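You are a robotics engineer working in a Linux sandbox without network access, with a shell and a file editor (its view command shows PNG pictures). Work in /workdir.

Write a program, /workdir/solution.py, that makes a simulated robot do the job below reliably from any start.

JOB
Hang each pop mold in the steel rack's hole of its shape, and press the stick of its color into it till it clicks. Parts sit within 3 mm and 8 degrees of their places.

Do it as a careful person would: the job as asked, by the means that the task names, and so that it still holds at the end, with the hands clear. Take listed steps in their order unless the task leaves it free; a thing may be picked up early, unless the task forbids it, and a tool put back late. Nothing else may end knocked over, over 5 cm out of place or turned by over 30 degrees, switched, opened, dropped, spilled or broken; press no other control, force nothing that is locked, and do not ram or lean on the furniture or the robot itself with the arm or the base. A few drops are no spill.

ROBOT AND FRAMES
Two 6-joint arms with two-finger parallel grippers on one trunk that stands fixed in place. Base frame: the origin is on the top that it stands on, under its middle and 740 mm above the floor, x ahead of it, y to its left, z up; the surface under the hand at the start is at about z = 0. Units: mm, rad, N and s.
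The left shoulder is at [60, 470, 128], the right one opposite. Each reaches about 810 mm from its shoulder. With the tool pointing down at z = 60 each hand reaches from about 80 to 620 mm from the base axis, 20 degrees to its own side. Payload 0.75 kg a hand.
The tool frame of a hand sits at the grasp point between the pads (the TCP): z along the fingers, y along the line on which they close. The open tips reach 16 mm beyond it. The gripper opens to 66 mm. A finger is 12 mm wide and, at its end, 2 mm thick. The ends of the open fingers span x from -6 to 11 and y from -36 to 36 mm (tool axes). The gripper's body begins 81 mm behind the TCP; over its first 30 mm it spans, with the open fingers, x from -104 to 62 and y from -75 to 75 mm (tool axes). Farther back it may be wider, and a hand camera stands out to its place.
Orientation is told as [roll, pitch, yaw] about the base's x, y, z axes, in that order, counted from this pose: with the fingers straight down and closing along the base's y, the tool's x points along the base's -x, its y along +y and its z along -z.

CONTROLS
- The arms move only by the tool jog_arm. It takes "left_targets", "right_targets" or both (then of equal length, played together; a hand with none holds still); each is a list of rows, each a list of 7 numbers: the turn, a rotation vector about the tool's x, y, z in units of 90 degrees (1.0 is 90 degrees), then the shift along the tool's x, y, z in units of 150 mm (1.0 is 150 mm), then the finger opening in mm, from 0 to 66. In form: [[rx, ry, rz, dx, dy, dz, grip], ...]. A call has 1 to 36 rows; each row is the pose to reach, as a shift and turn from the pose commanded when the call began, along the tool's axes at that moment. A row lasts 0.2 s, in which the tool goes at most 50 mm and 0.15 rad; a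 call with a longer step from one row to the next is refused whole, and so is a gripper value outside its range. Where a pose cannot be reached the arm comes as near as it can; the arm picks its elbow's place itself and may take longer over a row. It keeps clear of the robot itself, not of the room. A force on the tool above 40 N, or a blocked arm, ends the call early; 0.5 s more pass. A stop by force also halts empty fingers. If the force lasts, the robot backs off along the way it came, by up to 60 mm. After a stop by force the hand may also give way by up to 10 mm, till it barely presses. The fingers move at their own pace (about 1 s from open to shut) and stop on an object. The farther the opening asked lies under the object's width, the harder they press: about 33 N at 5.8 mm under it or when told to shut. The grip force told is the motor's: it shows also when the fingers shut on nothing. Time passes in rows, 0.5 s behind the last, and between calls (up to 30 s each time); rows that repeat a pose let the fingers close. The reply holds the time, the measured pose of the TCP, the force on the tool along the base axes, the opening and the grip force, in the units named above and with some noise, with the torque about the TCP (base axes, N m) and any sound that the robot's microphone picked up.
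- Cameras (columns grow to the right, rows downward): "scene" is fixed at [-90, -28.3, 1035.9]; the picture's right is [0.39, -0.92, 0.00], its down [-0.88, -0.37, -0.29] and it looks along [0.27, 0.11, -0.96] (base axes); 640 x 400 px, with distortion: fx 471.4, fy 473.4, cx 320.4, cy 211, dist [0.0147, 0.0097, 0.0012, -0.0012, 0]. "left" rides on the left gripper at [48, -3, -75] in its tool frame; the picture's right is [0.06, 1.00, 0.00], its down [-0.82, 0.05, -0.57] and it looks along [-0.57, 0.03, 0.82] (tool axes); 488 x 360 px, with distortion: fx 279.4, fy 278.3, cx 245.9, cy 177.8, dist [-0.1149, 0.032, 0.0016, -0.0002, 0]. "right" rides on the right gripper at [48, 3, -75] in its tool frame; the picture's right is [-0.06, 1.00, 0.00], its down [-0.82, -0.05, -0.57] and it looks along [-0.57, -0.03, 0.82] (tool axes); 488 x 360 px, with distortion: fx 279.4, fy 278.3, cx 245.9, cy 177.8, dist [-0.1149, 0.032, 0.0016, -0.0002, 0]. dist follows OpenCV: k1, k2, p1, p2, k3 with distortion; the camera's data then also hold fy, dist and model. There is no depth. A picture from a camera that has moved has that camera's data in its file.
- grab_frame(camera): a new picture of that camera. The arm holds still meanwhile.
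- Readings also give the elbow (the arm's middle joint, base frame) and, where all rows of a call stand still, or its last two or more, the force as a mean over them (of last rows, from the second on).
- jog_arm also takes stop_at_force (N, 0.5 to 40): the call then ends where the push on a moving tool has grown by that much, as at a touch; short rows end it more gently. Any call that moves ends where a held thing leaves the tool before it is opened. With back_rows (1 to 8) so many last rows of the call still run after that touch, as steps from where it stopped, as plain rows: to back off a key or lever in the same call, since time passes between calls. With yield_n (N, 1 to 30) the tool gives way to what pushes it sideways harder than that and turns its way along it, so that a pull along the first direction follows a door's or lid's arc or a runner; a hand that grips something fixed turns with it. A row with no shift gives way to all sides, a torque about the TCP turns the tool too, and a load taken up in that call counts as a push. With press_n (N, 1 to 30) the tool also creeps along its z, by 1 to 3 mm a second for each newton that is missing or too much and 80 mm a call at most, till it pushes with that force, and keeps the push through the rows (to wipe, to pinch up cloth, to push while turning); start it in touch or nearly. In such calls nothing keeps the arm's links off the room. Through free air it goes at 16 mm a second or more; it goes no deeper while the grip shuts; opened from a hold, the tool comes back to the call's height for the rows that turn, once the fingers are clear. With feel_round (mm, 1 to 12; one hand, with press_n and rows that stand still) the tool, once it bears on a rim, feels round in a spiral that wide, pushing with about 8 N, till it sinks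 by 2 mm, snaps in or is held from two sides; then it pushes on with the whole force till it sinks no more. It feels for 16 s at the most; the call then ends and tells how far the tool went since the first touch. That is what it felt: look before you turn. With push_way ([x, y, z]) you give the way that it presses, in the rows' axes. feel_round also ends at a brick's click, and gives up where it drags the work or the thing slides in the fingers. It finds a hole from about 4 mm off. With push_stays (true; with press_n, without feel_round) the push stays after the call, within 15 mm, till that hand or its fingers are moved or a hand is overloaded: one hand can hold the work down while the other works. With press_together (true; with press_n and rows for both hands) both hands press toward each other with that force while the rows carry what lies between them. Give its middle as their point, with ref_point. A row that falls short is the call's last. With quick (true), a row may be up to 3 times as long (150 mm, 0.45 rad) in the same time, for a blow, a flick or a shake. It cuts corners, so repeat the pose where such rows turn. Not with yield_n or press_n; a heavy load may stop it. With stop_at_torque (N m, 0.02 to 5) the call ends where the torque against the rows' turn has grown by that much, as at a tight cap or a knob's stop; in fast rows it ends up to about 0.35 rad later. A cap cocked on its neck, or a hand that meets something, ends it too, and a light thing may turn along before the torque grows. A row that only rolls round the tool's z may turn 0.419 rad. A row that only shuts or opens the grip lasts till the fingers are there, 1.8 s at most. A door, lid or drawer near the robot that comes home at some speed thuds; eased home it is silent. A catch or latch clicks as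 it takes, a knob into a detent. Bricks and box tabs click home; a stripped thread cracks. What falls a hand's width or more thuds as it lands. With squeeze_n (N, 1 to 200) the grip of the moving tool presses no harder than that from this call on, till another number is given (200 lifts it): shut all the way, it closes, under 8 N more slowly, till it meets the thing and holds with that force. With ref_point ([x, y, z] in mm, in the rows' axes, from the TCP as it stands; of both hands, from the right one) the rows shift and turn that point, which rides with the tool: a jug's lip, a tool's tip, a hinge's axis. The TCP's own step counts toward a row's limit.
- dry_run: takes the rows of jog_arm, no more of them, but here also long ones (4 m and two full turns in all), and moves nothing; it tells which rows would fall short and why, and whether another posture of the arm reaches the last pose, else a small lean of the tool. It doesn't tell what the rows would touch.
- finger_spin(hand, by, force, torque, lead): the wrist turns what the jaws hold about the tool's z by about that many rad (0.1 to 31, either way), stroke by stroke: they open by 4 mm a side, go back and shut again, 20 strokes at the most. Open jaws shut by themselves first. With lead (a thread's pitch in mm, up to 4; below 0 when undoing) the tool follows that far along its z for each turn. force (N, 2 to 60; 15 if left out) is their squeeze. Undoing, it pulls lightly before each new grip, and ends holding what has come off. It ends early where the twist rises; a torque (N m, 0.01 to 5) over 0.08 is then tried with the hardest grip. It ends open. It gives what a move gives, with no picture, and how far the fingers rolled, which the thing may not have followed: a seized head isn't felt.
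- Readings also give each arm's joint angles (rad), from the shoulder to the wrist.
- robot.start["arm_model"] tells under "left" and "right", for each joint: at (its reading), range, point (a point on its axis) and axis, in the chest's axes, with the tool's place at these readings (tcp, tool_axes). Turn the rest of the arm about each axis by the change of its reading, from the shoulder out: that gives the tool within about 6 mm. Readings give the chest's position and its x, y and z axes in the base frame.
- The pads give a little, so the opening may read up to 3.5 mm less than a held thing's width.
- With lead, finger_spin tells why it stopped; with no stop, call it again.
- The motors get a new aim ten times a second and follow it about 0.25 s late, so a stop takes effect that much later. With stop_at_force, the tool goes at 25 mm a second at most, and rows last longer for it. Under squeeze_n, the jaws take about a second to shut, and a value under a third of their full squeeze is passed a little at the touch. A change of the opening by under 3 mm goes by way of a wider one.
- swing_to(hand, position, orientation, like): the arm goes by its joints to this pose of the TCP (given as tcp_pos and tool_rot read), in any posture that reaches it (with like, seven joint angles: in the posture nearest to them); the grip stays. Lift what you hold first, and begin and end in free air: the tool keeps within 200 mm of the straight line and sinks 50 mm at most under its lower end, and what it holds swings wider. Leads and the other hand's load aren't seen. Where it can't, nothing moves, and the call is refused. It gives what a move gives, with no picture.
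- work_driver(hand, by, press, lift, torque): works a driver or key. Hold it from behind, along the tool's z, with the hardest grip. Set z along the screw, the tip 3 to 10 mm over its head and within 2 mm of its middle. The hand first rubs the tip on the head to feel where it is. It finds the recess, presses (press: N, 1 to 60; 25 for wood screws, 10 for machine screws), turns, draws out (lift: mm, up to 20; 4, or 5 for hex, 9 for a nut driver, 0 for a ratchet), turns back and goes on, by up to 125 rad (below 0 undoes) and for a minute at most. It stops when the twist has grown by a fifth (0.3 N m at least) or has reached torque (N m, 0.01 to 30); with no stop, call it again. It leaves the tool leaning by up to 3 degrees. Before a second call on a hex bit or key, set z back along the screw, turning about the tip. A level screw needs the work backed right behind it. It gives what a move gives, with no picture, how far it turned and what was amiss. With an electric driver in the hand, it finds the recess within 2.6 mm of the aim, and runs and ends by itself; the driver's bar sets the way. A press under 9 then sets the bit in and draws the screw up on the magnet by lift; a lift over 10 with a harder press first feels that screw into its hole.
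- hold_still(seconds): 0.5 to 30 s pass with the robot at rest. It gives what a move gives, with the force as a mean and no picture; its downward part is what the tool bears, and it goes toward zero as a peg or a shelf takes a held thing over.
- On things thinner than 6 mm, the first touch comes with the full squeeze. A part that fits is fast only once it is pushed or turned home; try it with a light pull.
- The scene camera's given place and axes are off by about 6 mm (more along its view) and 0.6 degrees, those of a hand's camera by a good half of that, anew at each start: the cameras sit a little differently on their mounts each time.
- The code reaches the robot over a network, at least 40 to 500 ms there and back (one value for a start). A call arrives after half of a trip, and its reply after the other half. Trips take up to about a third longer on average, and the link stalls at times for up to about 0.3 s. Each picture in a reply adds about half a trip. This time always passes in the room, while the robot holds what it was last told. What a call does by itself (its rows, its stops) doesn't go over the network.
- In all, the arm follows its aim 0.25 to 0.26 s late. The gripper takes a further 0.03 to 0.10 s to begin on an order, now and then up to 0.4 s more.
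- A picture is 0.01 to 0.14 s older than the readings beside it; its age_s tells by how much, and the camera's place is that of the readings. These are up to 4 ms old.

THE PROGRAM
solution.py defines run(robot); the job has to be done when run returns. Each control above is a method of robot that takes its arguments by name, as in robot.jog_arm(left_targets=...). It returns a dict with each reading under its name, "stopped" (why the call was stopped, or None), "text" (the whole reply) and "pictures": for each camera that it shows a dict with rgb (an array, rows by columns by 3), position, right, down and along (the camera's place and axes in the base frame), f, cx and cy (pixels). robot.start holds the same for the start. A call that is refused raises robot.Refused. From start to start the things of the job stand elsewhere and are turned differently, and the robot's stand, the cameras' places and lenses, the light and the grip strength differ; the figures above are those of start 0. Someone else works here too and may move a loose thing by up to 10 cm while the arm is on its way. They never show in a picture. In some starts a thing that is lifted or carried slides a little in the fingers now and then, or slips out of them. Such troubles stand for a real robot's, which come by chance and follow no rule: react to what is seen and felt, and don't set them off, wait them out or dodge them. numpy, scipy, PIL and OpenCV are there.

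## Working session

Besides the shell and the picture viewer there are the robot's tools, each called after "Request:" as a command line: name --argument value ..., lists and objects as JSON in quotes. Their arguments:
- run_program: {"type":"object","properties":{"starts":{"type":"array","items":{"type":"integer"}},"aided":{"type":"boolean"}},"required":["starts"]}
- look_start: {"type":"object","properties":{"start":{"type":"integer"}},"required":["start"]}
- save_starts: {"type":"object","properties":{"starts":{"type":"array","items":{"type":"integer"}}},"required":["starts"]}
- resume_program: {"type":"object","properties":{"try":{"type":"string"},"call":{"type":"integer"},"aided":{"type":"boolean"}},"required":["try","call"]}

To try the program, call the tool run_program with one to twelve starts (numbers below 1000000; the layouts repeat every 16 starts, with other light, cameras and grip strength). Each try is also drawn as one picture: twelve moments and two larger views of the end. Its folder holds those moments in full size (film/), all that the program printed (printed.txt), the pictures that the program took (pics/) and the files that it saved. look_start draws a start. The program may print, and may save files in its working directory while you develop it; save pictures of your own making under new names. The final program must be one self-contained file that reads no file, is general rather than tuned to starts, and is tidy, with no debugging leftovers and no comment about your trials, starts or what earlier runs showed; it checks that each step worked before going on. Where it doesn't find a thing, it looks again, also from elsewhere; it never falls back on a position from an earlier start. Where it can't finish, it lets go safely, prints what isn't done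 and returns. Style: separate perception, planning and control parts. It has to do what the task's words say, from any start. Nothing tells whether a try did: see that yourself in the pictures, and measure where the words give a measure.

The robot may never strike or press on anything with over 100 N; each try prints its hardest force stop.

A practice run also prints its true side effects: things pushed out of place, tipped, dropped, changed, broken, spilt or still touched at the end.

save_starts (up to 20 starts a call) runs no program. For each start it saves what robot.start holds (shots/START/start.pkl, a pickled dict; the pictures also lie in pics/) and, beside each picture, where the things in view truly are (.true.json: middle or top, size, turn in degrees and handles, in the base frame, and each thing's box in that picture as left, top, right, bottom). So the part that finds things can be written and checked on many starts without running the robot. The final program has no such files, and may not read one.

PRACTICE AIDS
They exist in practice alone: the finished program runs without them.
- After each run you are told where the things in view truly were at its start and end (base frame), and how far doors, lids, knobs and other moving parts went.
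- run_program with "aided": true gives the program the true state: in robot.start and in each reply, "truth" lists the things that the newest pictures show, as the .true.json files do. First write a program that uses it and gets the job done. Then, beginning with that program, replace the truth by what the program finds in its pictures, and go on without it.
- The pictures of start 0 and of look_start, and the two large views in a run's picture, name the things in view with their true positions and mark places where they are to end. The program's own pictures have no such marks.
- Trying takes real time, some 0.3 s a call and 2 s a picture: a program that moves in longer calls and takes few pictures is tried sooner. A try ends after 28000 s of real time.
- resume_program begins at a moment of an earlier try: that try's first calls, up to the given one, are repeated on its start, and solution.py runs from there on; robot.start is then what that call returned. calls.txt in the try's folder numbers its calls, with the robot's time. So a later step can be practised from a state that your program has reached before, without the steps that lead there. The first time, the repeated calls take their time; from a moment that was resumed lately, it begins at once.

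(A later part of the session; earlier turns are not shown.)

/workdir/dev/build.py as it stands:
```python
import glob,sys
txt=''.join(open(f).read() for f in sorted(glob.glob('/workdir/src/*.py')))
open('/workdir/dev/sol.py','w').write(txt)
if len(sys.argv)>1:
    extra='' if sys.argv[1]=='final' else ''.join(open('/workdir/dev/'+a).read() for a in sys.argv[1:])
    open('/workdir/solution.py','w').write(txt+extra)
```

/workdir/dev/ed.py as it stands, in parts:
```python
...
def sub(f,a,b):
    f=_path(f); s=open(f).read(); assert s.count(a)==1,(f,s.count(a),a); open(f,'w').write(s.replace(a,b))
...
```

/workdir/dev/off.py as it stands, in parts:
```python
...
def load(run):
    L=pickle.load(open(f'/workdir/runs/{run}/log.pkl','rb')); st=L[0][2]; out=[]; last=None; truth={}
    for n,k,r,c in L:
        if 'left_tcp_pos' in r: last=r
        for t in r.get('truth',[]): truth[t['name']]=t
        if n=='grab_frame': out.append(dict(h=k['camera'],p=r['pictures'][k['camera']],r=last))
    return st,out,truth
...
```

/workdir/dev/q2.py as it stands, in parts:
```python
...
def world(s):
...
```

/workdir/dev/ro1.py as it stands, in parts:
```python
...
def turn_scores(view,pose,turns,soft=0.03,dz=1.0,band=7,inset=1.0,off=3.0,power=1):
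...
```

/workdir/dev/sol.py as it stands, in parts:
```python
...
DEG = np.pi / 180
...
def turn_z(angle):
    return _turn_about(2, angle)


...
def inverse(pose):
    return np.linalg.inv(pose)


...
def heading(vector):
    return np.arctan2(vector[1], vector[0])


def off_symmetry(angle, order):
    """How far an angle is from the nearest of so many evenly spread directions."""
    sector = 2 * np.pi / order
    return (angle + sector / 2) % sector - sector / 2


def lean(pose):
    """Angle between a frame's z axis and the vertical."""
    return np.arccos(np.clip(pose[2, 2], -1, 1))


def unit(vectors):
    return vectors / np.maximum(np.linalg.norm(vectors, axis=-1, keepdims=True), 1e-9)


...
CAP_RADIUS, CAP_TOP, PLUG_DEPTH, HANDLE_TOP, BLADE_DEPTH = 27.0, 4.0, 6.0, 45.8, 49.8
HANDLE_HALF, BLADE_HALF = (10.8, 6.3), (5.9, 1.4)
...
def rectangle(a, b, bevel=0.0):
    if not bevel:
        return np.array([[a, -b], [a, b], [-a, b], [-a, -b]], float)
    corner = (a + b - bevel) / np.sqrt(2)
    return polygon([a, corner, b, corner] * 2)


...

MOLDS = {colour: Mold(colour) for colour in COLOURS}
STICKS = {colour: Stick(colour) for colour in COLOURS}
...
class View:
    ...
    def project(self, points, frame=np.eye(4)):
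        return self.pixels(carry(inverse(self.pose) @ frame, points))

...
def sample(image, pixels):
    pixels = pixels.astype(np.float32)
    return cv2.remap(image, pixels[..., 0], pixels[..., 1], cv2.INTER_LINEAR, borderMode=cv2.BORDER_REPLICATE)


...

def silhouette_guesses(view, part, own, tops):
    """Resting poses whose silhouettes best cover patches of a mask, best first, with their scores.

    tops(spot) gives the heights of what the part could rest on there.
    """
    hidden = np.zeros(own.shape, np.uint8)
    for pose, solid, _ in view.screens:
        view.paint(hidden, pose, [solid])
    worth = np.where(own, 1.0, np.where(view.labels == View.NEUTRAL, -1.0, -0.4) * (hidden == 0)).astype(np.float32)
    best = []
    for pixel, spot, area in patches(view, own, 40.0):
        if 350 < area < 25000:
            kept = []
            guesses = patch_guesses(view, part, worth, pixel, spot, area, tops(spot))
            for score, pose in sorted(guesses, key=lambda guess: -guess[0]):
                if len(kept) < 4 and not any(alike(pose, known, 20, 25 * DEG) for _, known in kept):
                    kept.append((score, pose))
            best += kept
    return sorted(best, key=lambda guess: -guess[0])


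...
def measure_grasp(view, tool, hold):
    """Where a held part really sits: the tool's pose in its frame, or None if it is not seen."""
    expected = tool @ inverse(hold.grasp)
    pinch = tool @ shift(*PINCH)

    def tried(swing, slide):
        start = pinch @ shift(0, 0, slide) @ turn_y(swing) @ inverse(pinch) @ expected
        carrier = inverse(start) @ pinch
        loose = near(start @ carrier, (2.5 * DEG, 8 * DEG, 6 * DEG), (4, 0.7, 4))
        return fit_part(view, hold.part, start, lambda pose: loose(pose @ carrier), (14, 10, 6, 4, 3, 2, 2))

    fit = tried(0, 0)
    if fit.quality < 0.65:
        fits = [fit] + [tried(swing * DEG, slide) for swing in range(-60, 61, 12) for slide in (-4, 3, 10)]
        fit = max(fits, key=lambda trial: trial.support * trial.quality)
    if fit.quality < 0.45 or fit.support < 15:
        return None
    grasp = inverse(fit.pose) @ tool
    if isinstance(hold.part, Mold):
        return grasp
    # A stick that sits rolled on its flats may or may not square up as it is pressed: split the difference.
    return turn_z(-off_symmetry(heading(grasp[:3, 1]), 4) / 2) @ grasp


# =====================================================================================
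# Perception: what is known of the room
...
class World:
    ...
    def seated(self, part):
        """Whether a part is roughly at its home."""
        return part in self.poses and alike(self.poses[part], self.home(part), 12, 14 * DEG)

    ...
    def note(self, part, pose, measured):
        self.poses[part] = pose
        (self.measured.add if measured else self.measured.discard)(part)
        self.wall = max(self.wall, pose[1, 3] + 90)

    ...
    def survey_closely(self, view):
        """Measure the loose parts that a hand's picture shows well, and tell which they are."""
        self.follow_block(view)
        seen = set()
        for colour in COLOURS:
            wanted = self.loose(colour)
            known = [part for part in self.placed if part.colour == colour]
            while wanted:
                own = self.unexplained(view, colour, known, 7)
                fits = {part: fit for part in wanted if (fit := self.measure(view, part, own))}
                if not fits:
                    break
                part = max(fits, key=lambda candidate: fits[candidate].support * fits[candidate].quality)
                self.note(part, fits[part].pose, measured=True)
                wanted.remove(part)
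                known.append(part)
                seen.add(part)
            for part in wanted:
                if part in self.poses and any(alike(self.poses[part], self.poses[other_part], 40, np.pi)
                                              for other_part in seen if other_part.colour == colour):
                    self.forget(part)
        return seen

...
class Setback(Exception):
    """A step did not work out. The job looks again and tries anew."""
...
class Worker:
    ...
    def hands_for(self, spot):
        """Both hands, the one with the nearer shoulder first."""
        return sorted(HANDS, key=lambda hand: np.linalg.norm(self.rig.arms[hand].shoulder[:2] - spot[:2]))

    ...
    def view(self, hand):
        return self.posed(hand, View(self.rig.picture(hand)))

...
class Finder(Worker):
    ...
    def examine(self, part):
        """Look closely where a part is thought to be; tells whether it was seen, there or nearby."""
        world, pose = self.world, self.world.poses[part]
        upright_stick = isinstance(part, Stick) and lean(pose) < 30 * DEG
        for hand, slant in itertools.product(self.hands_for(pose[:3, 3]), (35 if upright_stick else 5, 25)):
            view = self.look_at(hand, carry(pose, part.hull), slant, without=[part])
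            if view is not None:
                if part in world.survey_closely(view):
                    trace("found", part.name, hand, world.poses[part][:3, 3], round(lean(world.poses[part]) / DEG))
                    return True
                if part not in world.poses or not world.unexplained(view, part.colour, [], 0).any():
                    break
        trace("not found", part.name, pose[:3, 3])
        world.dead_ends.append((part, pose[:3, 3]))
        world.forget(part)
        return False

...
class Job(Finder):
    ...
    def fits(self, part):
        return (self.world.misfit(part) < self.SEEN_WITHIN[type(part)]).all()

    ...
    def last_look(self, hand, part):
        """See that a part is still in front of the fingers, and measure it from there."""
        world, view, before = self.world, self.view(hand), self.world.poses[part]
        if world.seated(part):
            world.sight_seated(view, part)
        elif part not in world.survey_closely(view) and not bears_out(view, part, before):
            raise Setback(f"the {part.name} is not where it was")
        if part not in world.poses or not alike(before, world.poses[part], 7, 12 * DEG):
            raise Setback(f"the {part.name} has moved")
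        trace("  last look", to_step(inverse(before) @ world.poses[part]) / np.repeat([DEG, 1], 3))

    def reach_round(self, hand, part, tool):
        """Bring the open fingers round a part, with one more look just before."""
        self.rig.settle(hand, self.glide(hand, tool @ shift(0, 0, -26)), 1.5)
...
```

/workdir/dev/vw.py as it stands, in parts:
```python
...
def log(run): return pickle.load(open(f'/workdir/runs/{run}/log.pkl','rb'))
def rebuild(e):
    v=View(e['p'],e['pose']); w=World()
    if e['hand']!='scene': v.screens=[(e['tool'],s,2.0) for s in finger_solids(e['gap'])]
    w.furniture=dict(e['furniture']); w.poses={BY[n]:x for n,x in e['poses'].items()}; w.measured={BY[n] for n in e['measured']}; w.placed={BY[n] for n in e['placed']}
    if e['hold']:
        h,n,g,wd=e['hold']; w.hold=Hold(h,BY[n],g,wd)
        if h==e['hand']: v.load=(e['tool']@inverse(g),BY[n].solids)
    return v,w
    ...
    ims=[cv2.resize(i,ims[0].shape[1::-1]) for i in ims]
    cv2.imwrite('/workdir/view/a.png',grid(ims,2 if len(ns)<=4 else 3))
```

```bash
cd /workdir; cat src/g_*.py
```

```text
# =====================================================================================
# Planning: grasps
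# =====================================================================================

BACK_OFF = 70.0        # a grasp is approached along the fingers, from so far
LIFT = 88.0            # a part is lifted and lowered upright, by so much: a little over a mold's height
SPARE = 15.0           # the fingers open by so much more than what they take


@dataclass
class Grasps:
    """Poses of the tool in a part's frame, with the width held and a cost."""
    poses: np.ndarray
    widths: np.ndarray
    costs: np.ndarray

    @property
    def tilts(self):
        """How far the fingers point away from the part's foot or blade."""
        return np.arccos(np.clip(-self.poses[:, 2, 2], -1, 1))


def grasps_of(part):
    """All ways to pinch a part across its axis, at any roll that its flats allow and any tilt."""
    found = []

    def add(height, rolls, tilts, width, beyond, cost):
        for roll, tilt in itertools.product(rolls, sorted({*tilts, *(-tilt for tilt in tilts)})):
            reach = beyond[1] + (beyond[0] - beyond[1]) * abs(np.cos(tilt * DEG))
            pose = (shift(0, 0, height) @ turn_z(roll * DEG) @ turn_y(np.pi + tilt * DEG)
                    @ shift(-PINCH[0], 0, reach - FINGERTIP))
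            found.append((pose, width, cost))

    if isinstance(part, Mold):
        add(-7, range(0, 360, 15), (0, 14, 28, 42, 60, 82), 2 * COLLAR_RADIUS, (7, 9), 0)
        add(-55, range(0, 360, 30), (82, 105, 125, 145), 34, (9, 9), 2)
    else:
        for rolls, axis in (((90, 270), 0), ((0, 180), 1)):
            add(25, rolls, (0, 12, 20, 28, 36, 45, 60, 72, 84, 96, 108), 2 * HANDLE_HALF[axis], (13, 7), 0)
            add(-33, rolls, (84, 100, 116, 132), 2 * BLADE_HALF[axis], (7, 7), 2 + axis)
    poses, widths, costs = (np.array(column) for column in zip(*found))
    fingers, radii = gripper_beads(widths + SPARE)
    points = carry(poses, fingers).reshape(-1, 3)
    gaps = np.min([solid.distance(points, 30) for solid in part.solids], axis=0).reshape(len(poses), -1) - radii
    free = gaps.min(1) > 2.5
    return Grasps(poses[free], widths[free], costs[free])


def resting_ways(part, stage):
    """Poses in which a part can be set down, each with a cost. Later stages offer more."""
    if isinstance(part, Mold):
        return [(part.standing, 0)][:stage] + [(part.lying @ roll, 2) for roll in HEADINGS[::2] if stage == 2]
    lying = list(zip(part.on_blade + part.on_handle, (0, 1.5, 0, 1)))[:2 * stage]
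    return [(pose @ turn_z(flip), cost) for pose, cost in lying for flip in (0, np.pi)]


def squared_up(part, pose):
    """A measured pose as plans take it: just on the table, and a stick rolled as closing fingers will roll it."""
    if (pose - rest(part, pose))[2, 3] < 4:
        pose = rest(part, pose)
    if isinstance(part, Mold) or lean(pose) < 30 * DEG:
        return pose
    return pose @ turn_z(-off_symmetry(np.arctan2(pose[2, 0], pose[2, 1]), 4))


# =====================================================================================
# Planning: what touches what
# =====================================================================================

def gripper_beads(gaps):
    """Balls that cover the hand, in the tool's frame, for each finger gap: their middles and radii."""
    finger = [(x0 + (x1 - x0) * (FINGERTIP - z) / 66.5, y0 + (y1 - y0) * (FINGERTIP - z) / 66.5, z, 0)
              for z in (FINGERTIP, 8, -2, -14, -28, -42)
              for x0, x1, y0, y1 in ((7.5, 21, 0, 0), (7.5, 21, 1.6, 31), (-2.3, -26, 0, 7), (-2.3, -26, 1.6, 31))]
    finger += [(x, 19, z, 18) for x in (-12, 12) for z in (-50, -70)]
    body = [(x, y, -98, 20) for x in (-15, 15) for y in (-60, -30, 0, 30, 60)]
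    body += [(x, y, z, 24) for x in (-88, -55, 44) for y in (-14, 14) for z in (-98, -135)]
    body += [(48, 0, -80, 18), (0, 0, -140, 52), (0, 0, -195, 50)]
    beads = np.array(finger + [(x, -y, z, r) for x, y, z, r in finger] + body, float)
    sides = np.repeat([0.5, -0.5, 0], [len(finger), len(finger), len(body)])
    points = np.tile(beads[:, :3], (len(gaps), 1, 1))
    points[..., 1] += np.asarray(gaps)[:, None] * sides
    return points, beads[:, 3]


class Planner:
    """Chooses postures and paths for one arm at a time, while the other is parked."""

    LINK_RADIUS = 44.0
    HORIZON = 40.0

    def __init__(self, calibration, world, allows):
        self.calibration, self.world = calibration, world
        self.allows = allows         # whether a hand, opened so far, can get from where it is to some postures
        self.caution = 0.0           # more room to keep, after a move has gone wrong
        self.grasps = {part: grasps_of(part) for part in PARTS}

    def postures(self, hand, tools):
        """Joint angles for tool poses, and how far each is from being unusable."""
        q = self.calibration.joints(hand, tools)
        return q, self.calibration.arms[hand].leeway(q)

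    def beads(self, hand, tools, gaps, loaded=True):
        """Balls that cover the hand and its load at each tool pose: their middles and radii."""
        hold = self.world.hold
        points, radii = gripper_beads(np.broadcast_to(gaps, len(tools)))
        points = carry(tools, points)
        if loaded and hold and hold.hand == hand:
            points = np.concatenate([points, carry(tools @ inverse(hold.grasp), hold.part.hull)], axis=1)
            radii = np.r_[radii, np.full(len(hold.part.hull), 2.0)]
        return points, radii

    def clearance(self, hand, q, gaps, without=(), loaded=True):
        """How near the arm and its load come to anything, for each posture."""
        arm = self.calibration.arms[hand]
        upper, fore, tools = self.calibration.links(hand, q)
        points, radii = self.beads(hand, tools, gaps, loaded)
        along = np.clip(np.einsum("nij,nj->ni", points - arm.shoulder, upper[:, :3, 2]), 0, arm.upper)
        own = np.linalg.norm(points - arm.shoulder - along[..., None] * upper[:, None, :3, 2], axis=2)
        own = (own - radii - self.LINK_RADIUS).min(1)
        spine = np.array([(0, 0, z) for z in (0, 50, 100, 150, 200, 250)], float)
        crook = carry(upper @ turn_y(-arm.crook), np.array([(0, -27, 300), (0, 27, 300)], float))
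        points = np.concatenate([points, carry(upper, spine[3:]), carry(fore, spine), crook], axis=1)
        radii = np.r_[radii, np.full(9, self.LINK_RADIUS), 16, 16]
        room = np.minimum(np.minimum(points[..., 2], 740 - points[..., 0]), self.world.wall - points[..., 1])
        gaps = np.minimum((room - radii).min(1), own)
        low, high = (points - radii[:, None]).min(1), (points + radii[:, None]).max(1)
        for pose, solid in [*self.world.solids(without), PARKED[other(hand)]]:
            corners = carry(pose, solid.corners)
            close = ((low - self.HORIZON < corners.max(0)) & (high + self.HORIZON > corners.min(0))).all(1)
            if close.any():
                local = carry(inverse(pose), points[close].reshape(-1, 3))
                distances = solid.distance(local, 2 * self.HORIZON).reshape(close.sum(), -1)
                gaps[close] = np.minimum(gaps[close], (distances - radii).min(1))
        return np.minimum(gaps, self.HORIZON)

    # ---------------------------------------------------------------------------------
    # Paths

    def steps(self, hand, corners, pace, turn):
        """Postures along straight lines in joint space, at most so far apart at the tool."""
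        out = [np.asarray(corners[0])[None]]
        for a, b in zip(corners, corners[1:]):
            tools = self.calibration.tool(hand, np.linspace(a, b, 13))
            distance, angle = np.max([apart(*pair) for pair in zip(tools, tools[1:])], axis=0) * 12
            out.append(np.linspace(a, b, int(max(distance / pace, angle / turn)) + 2)[1:])
        return np.concatenate(out)

    def path(self, hand, start, goal, gap):
        """The corners of a path between two postures that keeps clear of everything, or None.

        It also keeps above the height of a mold, wherever one may have been moved to.
        """
        def shortfall(values, wanted, slope):
            rise = slope * np.arange(len(values)) - 1
            return (np.minimum(wanted, np.minimum(values[0] + rise, values[-1] + rise[::-1])) - values).max()

        best, least = None, np.inf
        for vias in self._detours(hand, start, goal):
            corners = [start, *vias, goal]
            q = self.steps(hand, corners, 12, 0.1)
            gaps = self.clearance(hand, q, gap)
            points, radii = self.beads(hand, self.calibration.tool(hand, q), gap)
            flaw = max(shortfall(gaps, 22 + self.caution, 2.0), shortfall((points[..., 2] - radii).min(1), LIFT, 2.0) / 4)
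            if flaw <= 0:
                return corners
            if flaw < least and gaps.min() > min(5, gaps[0] - 3, gaps[-1] - 3):
                best, least = corners, flaw
        return best

    def _detours(self, hand, start, goal):
        def usable(tools):
            q, leeway = self.postures(hand, np.asarray(tools))
            return list(q[leeway > 0.02])

        def above(q):
            tool = self.calibration.tool(hand, q)
            inward = unit((self.calibration.arms[hand].shoulder - tool[:3, 3]) * [1, 1, 0])
            return [[via] for via in usable([moved(tool, inward * drawn + (0, 0, raised))
                                             for raised, drawn in ((50, 0), (110, 0), (110, 70), (40, 70))])]

        side = self.calibration.arms[hand].side
        hubs = usable([shift(x, y * side, z) @ DOWN for x, y, z in
                       ((280, 250, 260), (260, 400, 300), (330, 150, 220), (200, 200, 280))])
        middles = [[]] + [[np.r_[hub[:5], roll]] for hub in hubs for roll in (start[5], goal[5])]
        choices = [a + b + c for a, b, c in itertools.product([[]] + above(start), middles, [[]] + above(goal))]
        return sorted(choices, key=lambda vias: np.abs(np.diff([start, *vias, goal], axis=0))[:, :5].sum())[:120]

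    # ---------------------------------------------------------------------------------
    # Places to look from

    def viewpoints(self, hand, target, distances, turns, columns=(0.0,)):
        """Usable postures that put the target in the free upper band of the hand's picture."""
        seat = self.calibration.seat(hand)
        tools = []
        for column, distance in itertools.product(columns, distances):
            aim = carry(seat, distance * unit(np.array([[column, -0.33, 1]])))[0]
            tools.append(shift(*target) @ turns @ shift(*-aim))
        tools = np.concatenate(tools)
        q, leeway = self.postures(hand, tools)
        usable = (leeway > 0.1) & (tools[:, 2, 3] > 130)
        return q[usable], tools[usable] @ seat

    def look(self, hand, view, points, like, slant, gap, without=(), distances=(175, 220), turn=None):
        """A posture close to `like` that shows the points well, from about that slant off the vertical.

        The view lends its lens and its screens; turn is a tool orientation to try before the usual ones.
        """
        target = points.mean(0)
        turns = LOOK_TURNS if turn is None else np.concatenate([[turn], LOOK_TURNS])
        columns = (0.0, -0.45, 0.45) if view.load else (0.0,)
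        q, cameras = self.viewpoints(hand, target, distances, turns, columns)
        sights = cameras[:, :3, 3] - target
        costs = (((np.arccos(unit(sights)[:, 2]) - slant) / (18 * DEG)) ** 2 + np.linalg.norm(sights, axis=1) / 120
                 + np.abs(q - like) @ [2, 2, 2, 1, 1, 0.6])
        order = np.argsort(costs)[:400]
        gaps = self.clearance(hand, q[order], gap)
        screens = self.world.screens(target, without)
        best, least = None, np.inf
        for index in order[gaps > 18 + self.caution][:120]:
            if costs[index] > least:
                break
            hidden = 1 - view.moved_to(cameras[index]).unscreened(points, np.eye(4), screens).mean()
            if costs[index] + 10 * hidden < least and hidden < 0.7:
                best, least = q[index], costs[index] + 10 * hidden
        return best

    def calibration_look(self, hand, taken, first):
        """A posture that shows the rack and differs most from those taken; the first ones keep well away."""
        rack = self.world.furniture["rack"]
        targets = carry(rack, np.array([[x, 0, 0] for x in (-70, 0, 70)], float))
        found = [self.viewpoints(hand, target, (270,) if first else (185, 240), LOOK_TURNS) for target in targets]
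        q, cameras = (np.concatenate(column) for column in zip(*found))
        eyes = carry(inverse(rack), cameras[:, :3, 3])
        crosswise = np.abs(cameras[:, :3, 0] @ rack[:3, 0])
        good = (np.abs(eyes[:, 1]) < 0.75 * eyes[:, 2]) & (crosswise > (0.8 if first else 0.4))
        good[good] = self.clearance(hand, q[good], OPEN) > (38 if first else 25)
        if not good.any():
            return None
        q, eyes = q[good], eyes[good]
        novelty = np.min([np.abs(q - before) @ [2, 2, 2, 2, 2, 0.5] for before in taken] + [np.full(len(q), 3.0)], axis=0)
        return q[np.argmax(novelty - np.linalg.norm(eyes[:, :2], axis=1) / (60 if first else 400))]

    # ---------------------------------------------------------------------------------
    # Getting a part home, if need be by setting it down and taking it anew

    def route(self, part, shunned=()):
        """The next leg for a part, or None if there is no way. shunned holds (hand, tool pose) that have failed."""
        best = None
        for stage, good_enough in enumerate((5.0, 30.0, np.inf)):
            found = self._route(part, self._stopovers(part, resting_ways(part, stage)), shunned)
            if found and (best is None or found[0] < best[0]):
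                best = found
            if best and best[0] < good_enough:
                break

    def resting_place(self):
        """Where to set down the held part, in whatever way it is held; None if there is no room."""
        hold = self.world.hold
        hanging = rest(hold.part, DOWN @ inverse(hold.grasp))
        hanging[:2, 3] = 0
        ways = resting_ways(hold.part, 2) + [(moved(hanging, (0, 0, height)), 10 + height) for height in (0, 10, 25)]
        places, costs = self._stopovers(hold.part, ways)
        grasps = Grasps(hold.grasp[None], np.array([hold.width]), np.zeros(1))
        costs = costs + self._reach_costs(hold.hand, places, grasps, ())[:, 0]
        usable = np.flatnonzero(np.isfinite(costs))
        costs[usable] += self._crowding_costs(hold.hand, hold.part, places[usable] @ hold.grasp,
                                              np.full(len(usable), hold.width))
        return places[costs.argmin()] if np.isfinite(costs).any() else None

    def _stopovers(self, part, ways):
        """Poses on free spots of the table for some ways to rest, and a cost for each."""
        if not ways:
            return np.zeros((0, 4, 4)), np.zeros(0)
        spots = np.array(list(itertools.product(range(40, 500, 15), range(-450, 451, 15), [15.0])))
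        room = np.min([solid.distance(carry(inverse(pose), spots + (0, 0, z)), 100)
                       for pose, solid in self.world.solids([part]) for z in (0, 40)], axis=0)
        needed = 40 if len(ways) == 1 else 58
        chosen = []
        for index in np.argsort(np.abs(spots[:, 1]) / 8 - np.minimum(room, 100)):
            if room[index] > needed and all(np.linalg.norm(spots[index] - spots[i]) > 50 for i in chosen):
                chosen.append(index)
        chosen = chosen[:40 if len(ways) < 9 else 14]
        poses = [shift(*spots[i, :2], 0) @ HEADINGS[::2] @ way for i in chosen for way, _ in ways]
        costs = [cost + 3 * max(0, 1 - (room[i] - needed) / 40) for i in chosen for _, cost in ways]
        return np.array(poses).reshape(-1, 4, 4), np.repeat(costs, 12)

    def _route(self, part, stopovers, shunned):
        """Cheapest chain of legs, by dynamic programming; collisions are checked only where they matter."""
        hold, grasps = self.world.hold, self.grasps[part]
        homes = self.world.home(part) @ turn_z(np.arange(part.symmetry) * 2 * np.pi / part.symmetry)
        start = np.eye(4) if hold else squared_up(part, self.world.poses[part])
        if hold:
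            grasps = Grasps(np.concatenate([[hold.grasp], grasps.poses]),
                            np.r_[hold.width, grasps.widths], np.r_[0, grasps.costs])
        places = np.concatenate([[start], homes, stopovers[0]])
        is_home = (np.arange(len(places)) >= 1) & (np.arange(len(places)) <= len(homes))
        fee = np.r_[np.inf, np.full(len(homes), np.inf), 4 + stopovers[1]]
        costs = np.array([self._reach_costs(hand, places, grasps, shunned) for hand in HANDS])
        costs[:, is_home] += np.where(grasps.tilts < 47 * DEG, (grasps.tilts / (32 * DEG)) ** 2, np.inf)
        checked = np.isinf(costs)
        if hold:
            costs[:, 0], checked[:, 0] = np.inf, True
            costs[HANDS.index(hold.hand), 0, 0] = 0
        vetoes = 0
        while vetoes < 60:
            to_go = np.where(is_home, 0, np.inf)
            so_far = np.where(np.arange(len(places)) == 0, 0, np.inf)
            for _ in range(3 if len(stopovers[0]) else 1):
                onward = (costs + to_go[:, None]).min(1)
                to_go = np.where(is_home, 0, fee + (costs + onward[:, None]).min((0, 2)))
                held = (costs + so_far[:, None]).min(1)
                so_far[1:] = (fee + (costs + held[:, None]).min((0, 2)))[1:]
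            total = (costs[:, 0] + onward).min()
            if np.isinf(total):
                break
            through = costs + np.minimum(so_far[:, None] + onward[:, None], held[:, None] + to_go[:, None])
            through[checked] = np.inf
            if through.min() <= total + 1e-6:
                next_up = np.argpartition(through.ravel(), min(400, through.size - 1))[:400]
                sides, rows, columns = np.unravel_index(next_up[np.isfinite(through.ravel()[next_up])], costs.shape)
                for side, hand in enumerate(HANDS):
                    k, g = rows[sides == side], columns[sides == side]
                    costs[side, k, g] += self._crowding_costs(hand, part, places[k] @ grasps.poses[g], grasps.widths[g])
                    checked[side, k, g] = True
                continue
            side, g = np.unravel_index((costs[:, 0] + onward).argmin(), onward.shape)
            k = (costs[side, :, g] + to_go).argmin()
            barred = [end for end in ([k] if hold else [0, k])
                      if not self._allowed(HANDS[side], places[end] @ grasps.poses[g], grasps.widths[g])]
            if not barred:
                return total, Leg(HANDS[side], start, grasps.poses[g], grasps.widths[g], places[k], bool(is_home[k]))
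            costs[side, barred] += 0.5
            costs[side, barred, g] = np.inf
            vetoes += 1
        return None

    def _allowed(self, hand, tool, width):
        """Whether the hand can come down to a pose, and a little nearer to the arm's foot."""
        inward = 4 * unit((self.calibration.arms[hand].shoulder - tool[:3, 3]) * [1, 1, 0])
        way = [moved(tool, (0, 0, share * LIFT)) for share in (1, 0.5, 0)] + [moved(tool, inward)]
        return self.allows(hand, self.calibration.joints(hand, np.array(way)), width + SPARE)

    def _reach_costs(self, hand, places, grasps, shunned):
        """For each place and grasp: how awkward it is for the arm, whatever stands in the way."""
        slant = np.arccos(np.clip(-places[:, 2, :3] @ grasps.poses[:, :3, 2].T, -1, 1))
        askew = np.abs(places[:, 2, :3] @ grasps.poses[:, :3, 1].T)
        k, g = np.nonzero((slant < 63 * DEG) & (askew < 0.35))
        tools = places[k] @ grasps.poses[g]
        q, leeway = self.postures(hand, np.array([tools, tools @ shift(0, 0, -BACK_OFF), moved(tools, (0, 0, LIFT))]))
        usable = (leeway.min(0) > 0.06) & (np.abs(q - q[0]).max((0, 2)) < 0.9)
        cost = (grasps.costs[g] + (slant[k, g] / (42 * DEG)) ** 2 + (askew[k, g] / 0.2) ** 2
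                + 1.5 * np.clip(1 - leeway.min(0) / 0.35, 0, 1) ** 2 + 0.03 * np.abs(np.nan_to_num(q[0, :, 5])))
        for side, failed in shunned:
            nearness = np.linalg.norm(tools[:, :3, 3] - failed[:3, 3], axis=1) / 25
            nearness += np.linalg.norm(tools[:, :3, :3] - failed[:3, :3], axis=(1, 2)) / 0.6
            cost += 5 * np.clip(1 - nearness, 0, 1) * (side == hand)
        costs = np.full(slant.shape, np.inf)
        costs[k[usable], g[usable]] = cost[usable]
        return costs

    def _crowding_costs(self, hand, part, tools, widths):
        """What the open hand's nearness to other things adds, as it comes to these poses and leaves them."""
        if not len(tools):
            return np.zeros(0)
        poses = [tools, *(tools @ shift(0, 0, -share * BACK_OFF) for share in (0.4, 1)),
                 *(moved(tools, (0, 0, share * LIFT)) for share in (0.4, 1))]
        q, _ = self.postures(hand, np.concatenate(poses))
        gaps = np.tile(np.minimum(widths + SPARE, OPEN), len(poses))
        room = self.clearance(hand, np.nan_to_num(q), gaps, [part], loaded=False).reshape(len(poses), -1).min(0)
        return np.where(room > 1.5, 3 * np.clip(1 - room / 14, 0, 1) ** 2, np.inf)


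@dataclass
class Leg:
    """One move of a part: which hand takes it from where and how, and where it puts it."""
    hand: str
    start: np.ndarray
    grasp: np.ndarray
    width: float
    place: np.ndarray
    home: bool


LOOK_TURNS = np.array([turn_z(yaw * DEG) @ turn_y(pitch * DEG) @ turn_x(roll * DEG) @ DOWN
                       for yaw in range(0, 360, 20) for pitch in (-30, -12, 5, 18, 35) for roll in (-25, 0, 25)])
```

```bash
cd /workdir/dev; time python3 ro1.py "[dict(soft=0.1),dict(soft=0.3),dict(soft=0.2,band=5),dict(soft=0.2,band=3),dict(soft=0.2,band=5,inset=0.5),dict(soft=0.2,band=5,inset=1.5),dict(soft=0.2,band=5,dz=2.0,inset=0.3),dict(soft=0.2,band=5,dz=0,inset=2.5)]"; cat mk_roll.py; cat up.py
```

```text
{'soft': 0.1} up: med 2.3 p90 6.7 >6: 4 >20: 0/22; seat: med 3.1 p90 17.1 >6: 35 >20: 12/120; held: med 3.6 p90 11.6 >6: 43 >20: 2/124;
{'soft': 0.3} up: med 1.4 p90 4.6 >6: 0 >20: 0/22; seat: med 2.3 p90 12.5 >6: 23 >20: 7/120; held: med 2.6 p90 8.9 >6: 31 >20: 1/124;
{'soft': 0.2, 'band': 5} up: med 1.9 p90 4.6 >6: 2 >20: 0/22; seat: med 2.5 p90 14.3 >6: 25 >20: 8/120; held: med 2.6 p90 8.3 >6: 25 >20: 0/124;
{'soft': 0.2, 'band': 3} up: med 1.3 p90 4.2 >6: 0 >20: 0/22; seat: med 2.3 p90 12.5 >6: 28 >20: 7/120; held: med 3.5 p90 8.9 >6: 38 >20: 0/124;
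{'soft': 0.2, 'band': 5, 'inset': 0.5} up: med 1.6 p90 5.6 >6: 2 >20: 0/22; seat: med 2.7 p90 14.2 >6: 27 >20: 6/120; held: med 1.8 p90 6.6 >6: 17 >20: 2/124;
{'soft': 0.2, 'band': 5, 'inset': 1.5} up: med 1.6 p90 3.1 >6: 1 >20: 0/22; seat: med 2.0 p90 8.9 >6: 16 >20: 1/120; held: med 3.3 p90 7.9 >6: 30 >20: 2/124;
{'soft': 0.2, 'band': 5, 'dz': 2.0, 'inset': 0.3} up: med 1.3 p90 4.6 >6: 2 >20: 0/22; seat: med 2.6 p90 9.5 >6: 27 >20: 2/120; held: med 2.0 p90 7.8 >6: 19 >20: 1/124;
{'soft': 0.2, 'band': 5, 'dz': 0, 'inset': 2.5} up: med 1.3 p90 4.5 >6: 1 >20: 1/22; seat: med 2.1 p90 5.5 >6: 7 >20: 3/120; held: med 3.9 p90 9.3 >6: 45 >20: 6/124;
from vw import *
D=[]
for e in pickle.load(open('upright.pkl','rb')): D.append(('up',e,e['fit']))
for e in pickle.load(open('seated.pkl','rb')): D.append(('seat',e,e['fit']))
for b in ('011','014'):
    for e in pickle.load(open(f'holds_{b}.pkl','rb')):
        if 'stick' in e['hold'][1] and lean(e['hold'][2])>133*DEG and e['truth']:
            v,w=rebuild(e); v.load=None; g=measure_grasp(v,e['tool'],w.hold); g=w.hold.grasp if g is None else g
            pose=e['tool']@inverse(g)
            if lean(pose)<8*DEG and e['truth']['tilt']<8: e['name']=e['hold'][1]; D.append(('held',e,pose))
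pickle.dump(D,open('roll.pkl','wb')); print({k:sum(d[0]==k for d in D) for k in ('up','seat','held')})
# upright sticks: fitted turn against the true one, in every hand picture
from vw import *
import glob,os
out=[]
for r in sorted(sum((glob.glob('/workdir/runs/'+a+'*') for a in sys.argv[1:]),[])):
    t=pickle.load(open(r+'/thin.pkl','rb')); L=t['log']; want=[]
    said={int(l.split()[0]):l.split() for l in open(r+'/say.txt') if ' found ' in l and 'not found' not in l or 'last look' in l}
    name=None
    for n,s in sorted(said.items()):
        if s[1]=='found': name=' '.join(s[2:4])
        tv=[x for x in L[n-1][2].get('truth',[]) if x['name'].replace(' pop','')==name]
        if tv and 'stick' in name and tv[0]['tilt']<12: want.append((n,name,tv[0],s[1]))
    if not want: continue
    d=log(os.path.basename(r)); V={e['n']:e for e in d['views']}
    for n,name,tv,kind in want:
        nxt=V[min(k for k in V if k>n)]['poses'].get(name)
        if nxt is None: continue
        e=dict(V[n]); e.update(run=r[-11:],name=name,truth=tv,kind=kind,fit=nxt); out.append(e)
        eye=e['pose'][:3,3]-nxt[:3,3]
        print(r[-11:],n,kind,name,'err',round((heading(nxt[:3,0])/DEG-tv['yaw']+90)%180-90),'lean',round(lean(nxt)/DEG),tv['tilt'],'slant',round(np.arccos(unit(eye)[2])/DEG),'az',round((heading(eye)/DEG-tv['yaw']+90)%180-90),'dist',round(np.linalg.norm(eye)))
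    del d,V
pickle.dump(out,open('upright.pkl','wb'))
real	2m29.846s
user	2m28.241s
sys	0m1.312s
```

```bash
cd /workdir/dev; cat > ro2.py <<'E'
from ro1 import *
VS=[rebuild(e)[0] for k,e,p in D]; turns=np.arange(-90,90,2.0)*DEG
for kw in eval(sys.argv[1]):
  res={}
  print(kw)
  for (k,e,pose),v in zip(D,VS):
    if k=='seat': continue
    sc=turn_scores(v,pose,turns,**kw); t=turns[sc.argmax()]; got=pose@turn_z(t)
    err=(heading(got[:3,0])/DEG-e['truth']['yaw']+90)%180-90; err0=(heading(pose[:3,0])/DEG-e['truth']['yaw']+90)%180-90
    res.setdefault(k,[]).append((err,err0,(err+err0)/2))
    eye=(inverse(pose)@v.pose)[:3,3]-(0,0,HANDLE_TOP)
    if abs(t)>13*DEG or abs(err)>12 or abs(err0)>12: print(' ',k,e['run'],e['n'],e['name'],f"turn {t/DEG:.0f} err {err:.0f} err0 {err0:.0f} ratio {sc.max()/sc[45]:.2f} slant {np.arccos(unit(eye)[2])/DEG:.0f} gap {e.get('gap')}")
  for k,r in res.items(): print(k,'med',np.median(np.abs(r),axis=0).round(1),'p90',np.percentile(np.abs(r),90,axis=0).round(1),'max',np.abs(r).max(0).round())
E
python3 ro2.py "[dict(soft=0.3,band=5,dz=1.5,inset=0.6),dict(soft=0.5,band=5,dz=1,inset=1.0)]"
```

```text
{'soft': 0.3, 'band': 5, 'dz': 1.5, 'inset': 0.6}
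  up 014_start25 376 red stick turn -42 err 3 err0 45 ratio 2.50 slant 34 gap 65.9
  up 014_start25 380 red stick turn -44 err -0 err0 44 ratio 1.14 slant 25 gap 65.9
  up 014_start28 343 red stick turn -64 err -10 err0 54 ratio 1.87 slant 36 gap 65.9
  held 25 677 yellow stick turn -24 err -25 err0 -1 ratio 1.18 slant 85 gap 21.0
  held 25 391 red stick turn -38 err 7 err0 45 ratio 1.20 slant 40 gap 22.4
  held 25 396 red stick turn -56 err -11 err0 45 ratio 1.09 slant 40 gap 22.4
  held 28 390 red stick turn -12 err -12 err0 -0 ratio 1.00 slant 89 gap 11.1
  held 41 715 yellow stick turn -14 err -15 err0 -1 ratio 1.05 slant 79 gap 21.0
  held 43 374 purple stick turn -14 err -14 err0 0 ratio 1.01 slant 17 gap 20.7
up med [1.7 3.9 2.1] p90 [ 5.6 40.4 20.2] max [10. 54. 24.]
held med [1.5 0.9 1. ] p90 [6.5 3.5 5.1] max [25. 45. 26.]
{'soft': 0.5, 'band': 5, 'dz': 1, 'inset': 1.0}
  up 014_start25 376 red stick turn -42 err 3 err0 45 ratio 2.68 slant 34 gap 65.9
  up 014_start25 380 red stick turn 22 err 66 err0 44 ratio 1.10 slant 25 gap 65.9
  up 014_start28 343 red stick turn -56 err -2 err0 54 ratio 1.98 slant 36 gap 65.9
  held 25 677 yellow stick turn -12 err -13 err0 -1 ratio 1.04 slant 85 gap 21.0
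  held 25 391 red stick turn -42 err 3 err0 45 ratio 1.23 slant 40 gap 22.4
  held 25 396 red stick turn -52 err -7 err0 45 ratio 1.21 slant 40 gap 22.4
  held 28 390 red stick turn -14 err -14 err0 -0 ratio 1.03 slant 89 gap 11.1
  held 43 374 purple stick turn -14 err -14 err0 0 ratio 1.00 slant 17 gap 20.7
up med [1.7 3.9 1.6] p90 [ 2.7 40.4 21.9] max [66. 54. 55.]
held med [2.1 0.9 1.4] p90 [5.9 3.5 4.4] max [14. 45. 24.]
```

```bash
cd /workdir/dev; cat > ro3.py <<'E'
from ro1 import *
tiles=[]
for (k,e,pose) in D:
    if (k=='up' and e['run'].endswith(('25','28'))) or (k=='held' and e['n'] in (391,396) and e['run']=='25'):
        v=rebuild(e)[0]; cell=0.2; u=np.arange(-110,110)*cell
        true=pose@turn_z(e['truth']['yaw']*DEG-heading(pose[:3,0]))
        grid=np.stack(np.broadcast_arrays(u[None],u[:,None],HANDLE_TOP-1.5),-1)
        flat=sample(v.rgb,v.project(grid,true)); t=np.clip(flat*200,0,255).astype(np.uint8)[...,::-1].copy()
        cv2.rectangle(t,(110-51,110-28),(110+51,110+28),(255,255,0),1); cv2.putText(t,f"{k} {e['run'][-2:]} {e['n']}",(3,12),0,0.4,(0,0,0)); tiles.append(t)
while len(tiles)%4: tiles.append(tiles[0]*0)
cv2.imwrite('/workdir/view/a.png',np.vstack([np.hstack(tiles[i:i+4]) for i in range(0,len(tiles),4)]))
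E
python3 ro3.py
```

```text
(no output)
```

View /workdir/view/a.png

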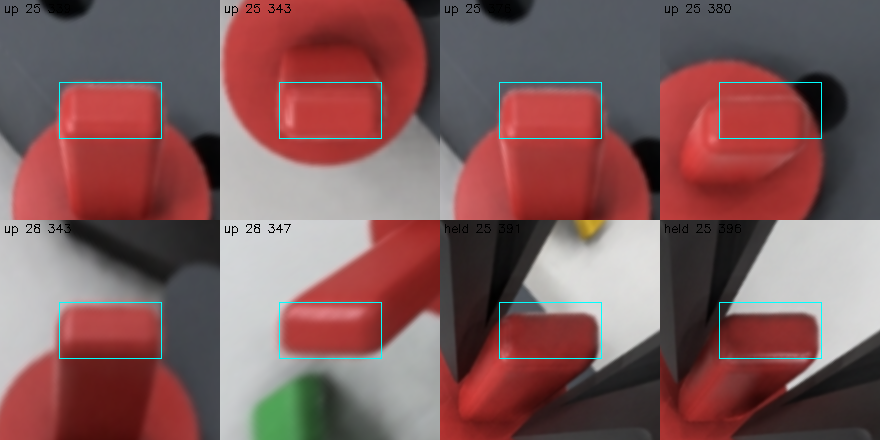

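```bash
cd /workdir/dev; cat ed.py; python3 - <<'E'
from ed import *
sub('e','''def silhouette_guesses(view, part, own, tops):''','''def turned_by_handle(view, pose):
    """A stick's pose with the turn that the end face of its handle shows, if that is clearly a better one."""
    if unit((inverse(pose) @ view.pose)[:3, 3] - (0, 0, HANDLE_TOP))[2] < 0.6:
        return pose
    cell, turns, image = 0.4, np.arange(90) * 2 * DEG, np.log(view.rgb + 0.06)
    x, y = np.meshgrid(*[np.arange(-42, 43) * cell] * 2)
    grid = np.dstack([x, y, np.full_like(x, HANDLE_TOP - 1.2)])
    centred = np.exp(-0.5 * (x * x + y * y) / 6 ** 2) * (np.hypot(x, y) < 5)

    def score(turn):
        face, total = sample(image, view.project(grid, pose @ turn_z(turn))), 0
        for axis, (reach, length) in enumerate((HANDLE_HALF[::-1], HANDLE_HALF)):
            along, offset = int(2 * (length - 2.5) / cell) | 1, round((reach - 0.8) / cell)
            side, across = ((along, 1), (1, 5)) if axis == 0 else ((1, along), (5, 1))
            slope = np.linalg.norm(cv2.blur(np.gradient(face, cell, axis=axis), side), axis=2)
            edge = cv2.blur(slope / (slope + 0.4), across)
            total = total + along * (np.roll(edge, offset, axis) + np.roll(edge, -offset, axis))
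        return (total * centred).max()

    scores = np.array([score(turn) for turn in turns])
    return pose @ turn_z(off_symmetry(turns[scores.argmax()], 2)) if scores.max() > 1.12 * scores[0] else pose


def silhouette_guesses(view, part, own, tops):''')
sub('e','''    grasp = inverse(fit.pose) @ tool
    if isinstance(hold.part, Mold):
        return grasp
    # A stick that sits rolled on its flats may or may not square up as it is pressed: split the difference.
    return turn_z(-off_symmetry(heading(grasp[:3, 1]), 4) / 2) @ grasp
''','''    if isinstance(hold.part, Mold):
        return inverse(fit.pose) @ tool
    grasp = inverse(turned_by_handle(view, fit.pose)) @ tool
    roll = off_symmetry(heading(grasp[:3, 1]), 4)
    # A stick that sits a little rolled on its flats may or may not square up as it is pressed: split the difference.
    return turn_z(-roll / 2) @ grasp if abs(roll) < 16 * DEG else grasp
''')
sub('f','''                self.note(part, fits[part].pose, measured=True)
''','''                pose = fits[part].pose
                self.note(part, turned_by_handle(view, pose) if upright_stick(part, pose) else pose, measured=True)
''')
sub('b','''MOLDS = {colour''','''def upright_stick(part, pose):
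    return isinstance(part, Stick) and lean(pose) < 30 * DEG


MOLDS = {colour''')
sub('i','''        upright_stick = isinstance(part, Stick) and lean(pose) < 30 * DEG
        for hand, slant in itertools.product(self.hands_for(pose[:3, 3]), (35 if upright_stick else 5, 25)):''','''        for hand, slant in itertools.product(self.hands_for(pose[:3, 3]), (35 if upright_stick(part, pose) else 5, 25)):''')
sub('i','''            raise Setback(f"the {part.name} has moved")
''','''            raise Setback(f"the {part.name} has moved")
        turn = off_symmetry(heading((inverse(before) @ world.poses[part])[:3, 0]), 2)
        if upright_stick(part, before) and not world.seated(part) and abs(turn) > 20 * DEG:
            raise Setback(f"the {part.name} has turned")
''')
E
python3 build.py; cat > ro4.py <<'E'
from vw import *
D=pickle.load(open('roll.pkl','rb')); res={}
for k,e,pose in D:
    if k=='seat': continue
    v=rebuild(e)[0]; got=turned_by_handle(v,pose)
    err,err0=[(heading(p[:3,0])/DEG-e['truth']['yaw']+90)%180-90 for p in (got,pose)]
    res.setdefault(k,[]).append((err,err0))
    if got is not pose or abs(err)>8: print(k,e['run'],e['n'],e['name'],f"err {err:.0f} err0 {err0:.0f}")
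for k,r in res.items(): print(k,'med',np.median(np.abs(r),axis=0).round(1),'p90',np.percentile(np.abs(r),90,axis=0).round(1),'max',np.abs(r).max(0).round())
E
time python3 ro4.py
```

```text
import glob
def _path(f): return f if '/' in f else glob.glob('/workdir/src/'+f+'*')[0]
def sub(f,a,b):
    f=_path(f); s=open(f).read(); assert s.count(a)==1,(f,s.count(a),a); open(f,'w').write(s.replace(a,b))
def cut(f,a,b,new):
    f=_path(f); s=open(f).read(); assert s.count(a)==1,(f,s.count(a),a); i=s.index(a); j=s.index(b,i) if b else len(s); open(f,'w').write(s[:i]+new+s[j:])
up 011_start22 485 orange stick err -9 err0 -9
up 011_start26 543 green stick err 10 err0 10
up 011_start26 547 green stick err -1 err0 5
up 014_start25 376 red stick err 3 err0 45
up 014_start25 380 red stick err 64 err0 44
up 014_start28 343 red stick err -6 err0 54
up 014_start38 508 orange stick err -10 err0 -10
held 25 391 red stick err 7 err0 45
held 25 396 red stick err 45 err0 45
up med [3.  3.9] p90 [ 9.7 40.4] max [64. 54.]
held med [0.9 0.9] p90 [3.5 3.5] max [45. 45.]
real	0m10.987s
user	0m11.007s
sys	0m0.168s
```

```bash
cd /workdir/dev; ls ../runs | tail -14; awk '$1>=205 && $1<=300' ../runs/014_start21/say.txt | cut -c1-190; cat lg.py
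```

```text
012_start25
013_start25
014_start16
014_start21
014_start23
014_start25
014_start27
014_start28
014_start30
014_start38
014_start41
014_start43
014_start46
014_start47
207 seated green mold left [0.3 1.9 0.  0.5]
210 found yellow mold left [198.7 319.3  83.9] 0
212 pick yellow mold left slant 28 tilt 28 50.0 to [245.1 -98.1  89.7] 0 True
214   last look [ 0.   0.  -0.2 -0.2  0.4 -0.9]
217     adv 0.84 [0.2 1.1 1.3] 1.33
218     adv 0.25 [-0.2 -0.9  0.1] 0.94
220   gripped 48.7
222   hold 48.7 [-0.7 -0.8 -1.   0.5 -0.3  0.6]
223 put yellow mold [245.1 -98.1  89.7] True
225   home seen True [-0.1 -0.9  0.1]
227   hold 48.7 [ 0.8 -3.8  4.6  0.8  0.2 -0.7]
232     adv 8.39 [ 1.5 -2.7  8.4] 5.71
233 SETBACK yellow mold Setback('the yellow mold met something on its way down')
235   hold 48.7 [ 0.3  3.7 -4.1 -0.7  0.3  0.8]
236 put yellow mold [245.  -99.   89.8] True
238   home seen True [-0.3 -0.3  0.1]
240   hold 48.7 [ 3.2 -3.  -2.   0.7  0.7 -0.7]
244     adv 7.39 [0.9 0.1 7.4] 3.91
245 SETBACK yellow mold Setback('the yellow mold met something on its way down')
247   hold 48.6 [-3.1  2.6  1.3 -0.6 -0.6  0.8]
247 lay down yellow mold [ 70. 225.  82.]
251     adv 0.85 [-0.7 -0.6  0.9] 1.06
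252     adv -0.18 [-0.7  0.5 -0.2] 0.8
253     adv 1.09 [ 0.3 -0.5  1.1] 0.84
257 found yellow mold left [ 70.8 225.   83.9] 0
259 pick yellow mold left slant 28 tilt 28 50.0 to [244.7 -99.2  89.9] 0 True
261   last look [ 0.1  0.1  0.1  0.1 -0.  -0.2]
265     adv -0.7 [ 0.1  0.7 -0.4] 0.75
266     adv 0.88 [-0.5  0.1  1.1] 0.74
268   gripped 48.9
270   hold 48.9 [-0.9 -0.  -0.9 -0.9 -0.4  0.9]
271 put yellow mold [244.7 -99.2  89.9] True
274   home seen True [ 0.5  0.4 -0.1]
276   hold 48.7 [-1.   0.1  2.9 -1.1  0.1  0.8]
278     adv 0.48 [-0.6  0.8  0.5] 1.15
279     adv 0.32 [ 0.9 -0.6  0.4] 1.18
280     adv -1.46 [ 0.5 -0.3 -1.5] 1.1
283     adv 2.5 [-0.2  0.  -1.2] 0.69
286     adv 4.19 [ 0.  -0.5  1.5] 0.93
290 seated yellow mold left [1.5 2.2 0.  0.2]
293 found purple stick right [ 206.9 -387.5   60. ] 0
295 pick purple stick right slant 36 tilt 36 12.6 to [227.3 156.4  91.2] 0 True
297   last look [ 0.  -0.   4.6  0.3  0.3  0.3]
import pickle,numpy as np,sys
np.set_printoptions(precision=1,suppress=True,linewidth=250)
d=pickle.load(open(f'/workdir/runs/{sys.argv[1]}/log.pkl','rb')); L=d['log']
for i in range(int(sys.argv[2]),min(int(sys.argv[3]),len(L))):
    n,k,e=L[i]
    if n=='grab_frame': print(i,'pic',k['camera']); continue
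    if n=='dry_run': print(i,'dry',e['text'][:100]); continue
    hh='left' if 'left_targets' in k else 'right'
    rows=k[hh+'_targets']
    print(i,hh[0],len(rows),np.array(rows[-1])*[90,90,90,150,150,150,1],'p',e[hh+'_tcp_pos'],'F',e[hh+'_contact_force'],'g',e[hh+'_finger_gap'],*([e[hh+'_joint angles']] if len(sys.argv)>4 else []),{a:b for a,b in k.items() if 'targets' not in a and a!='push_way'} or '',*[l[:150] for l in e['text'].split('\n') if not l.startswith(('left_','right_','time','chest','truth','left joints','right joints'))])
```

```bash
cd /workdir/dev; cat holds.py; cat vw.py; cat h1.py | head -40
```

```text
# gather the pictures of held parts, with truth
import os
from vw import *
import glob
out=[]
for r in sorted(glob.glob('/workdir/runs/'+sys.argv[1]+'*')):
    d=log(os.path.basename(r)); L=d['log']
    said={int(l.split()[0]):l for l in open(r+'/say.txt') if '  hold' in l}
    for v in d['views']:
        if v['hold'] and v['n'] in said:
            tv=[x for x in L[v['n']-1][2].get('truth',[]) if x['name'].replace(' pop','')==v['hold'][1]]
            v['truth']=tv[0] if tv else None; v['run']=r[-2:]; v['said']=said[v['n']].strip(); out.append(v)
    del d
pickle.dump(out,open(f'/workdir/dev/holds_{sys.argv[1]}.pkl','wb')); print(len(out))
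# offline: rebuild logged views and worlds
from off import *
BY={p.name:p for p in PARTS}
def log(run): return pickle.load(open(f'/workdir/runs/{run}/log.pkl','rb'))
def rebuild(e):
    v=View(e['p'],e['pose']); w=World()
    if e['hand']!='scene': v.screens=[(e['tool'],s,2.0) for s in finger_solids(e['gap'])]
    w.furniture=dict(e['furniture']); w.poses={BY[n]:x for n,x in e['poses'].items()}; w.measured={BY[n] for n in e['measured']}; w.placed={BY[n] for n in e['placed']}
    if e['hold']:
        h,n,g,wd=e['hold']; w.hold=Hold(h,BY[n],g,wd)
        if h==e['hand']: v.load=(e['tool']@inverse(g),BY[n].solids)
    return v,w
def draw(im,v,part,pose,s,c=(255,255,255)):
    e=part_edges(v,part,pose,2.0); px=v.project(e.points,pose); dots(im,px[v.inside(px)],s,c,0)
def picture(e,s=1.3,known=True):
    v,w=rebuild(e); im=show(v,s)
    if known:
        for p,x in w.poses.items():
            if carry(inverse(v.pose),x[None,:3,3])[0,2]>30: draw(im,v,p,x,s)
        if v.load: draw(im,v,w.hold.part,v.load[0],s,(0,255,255))
    cv2.putText(im,f"{e['n']} {e['hand']}",(4,16),0,0.55,(0,0,255),2); return im
if __name__=='__main__':
    d=log(sys.argv[1]); V={e['n']:e for e in d['views']}; ns=[int(a) for a in sys.argv[2:]]
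    ims=[picture(V[min(V,key=lambda k:abs(k-n))],1.3 if len(ns)<=4 else 0.87) for n in ns]
    ims=[cv2.resize(i,ims[0].shape[1::-1]) for i in ims]
    cv2.imwrite('/workdir/view/a.png',grid(ims,2 if len(ns)<=4 else 3))
from vw import *
from q2 import world
w,pl=world(14); w.poses={}
for hand in HANDS:
    arm=pl.calibration.arms[hand]; qs=[]
    for swing in ([0,0.9,0.5] if hand=='left' else [0,-1,0.9]):
        tool=shift(*arm.shoulder)@turn_z(-arm.side*swing)@shift(275 if swing else 210,-20*arm.side,190)@DOWN
        q=pl.calibration.joints(hand,tool); qs.append(q); print(hand,swing,np.round(tool[:3,3]),np.round(q[:3],2),pl.clearance(hand,q[None],66))
    for a,b in itertools.permutations(qs,2):
        c=pl.path(hand,a,b,66); print(len(c),round(pl.clearance(hand,pl.steps(hand,c,12,.1),66).min()),end='; ')
    print()
H=pickle.load(open('holds_011.pkl','rb')); t=time.time()
for e in H:
    if 'None' in e['said']:
        v,w=rebuild(e); v.load=None; g=measure_grasp(v,e['tool'],w.hold)
        print(e['run'],e['said'],e['hold'][1],None if g is None else np.round(to_step(inverse(g)@w.hold.grasp)/np.repeat([DEG,1],3),1), 'tilt',round(180-lean(w.hold.grasp)/DEG), e['truth'] and e['truth']['tilt'], None if g is None else round(lean(e['tool']@inverse(g))/DEG))
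print(time.time()-t)
```

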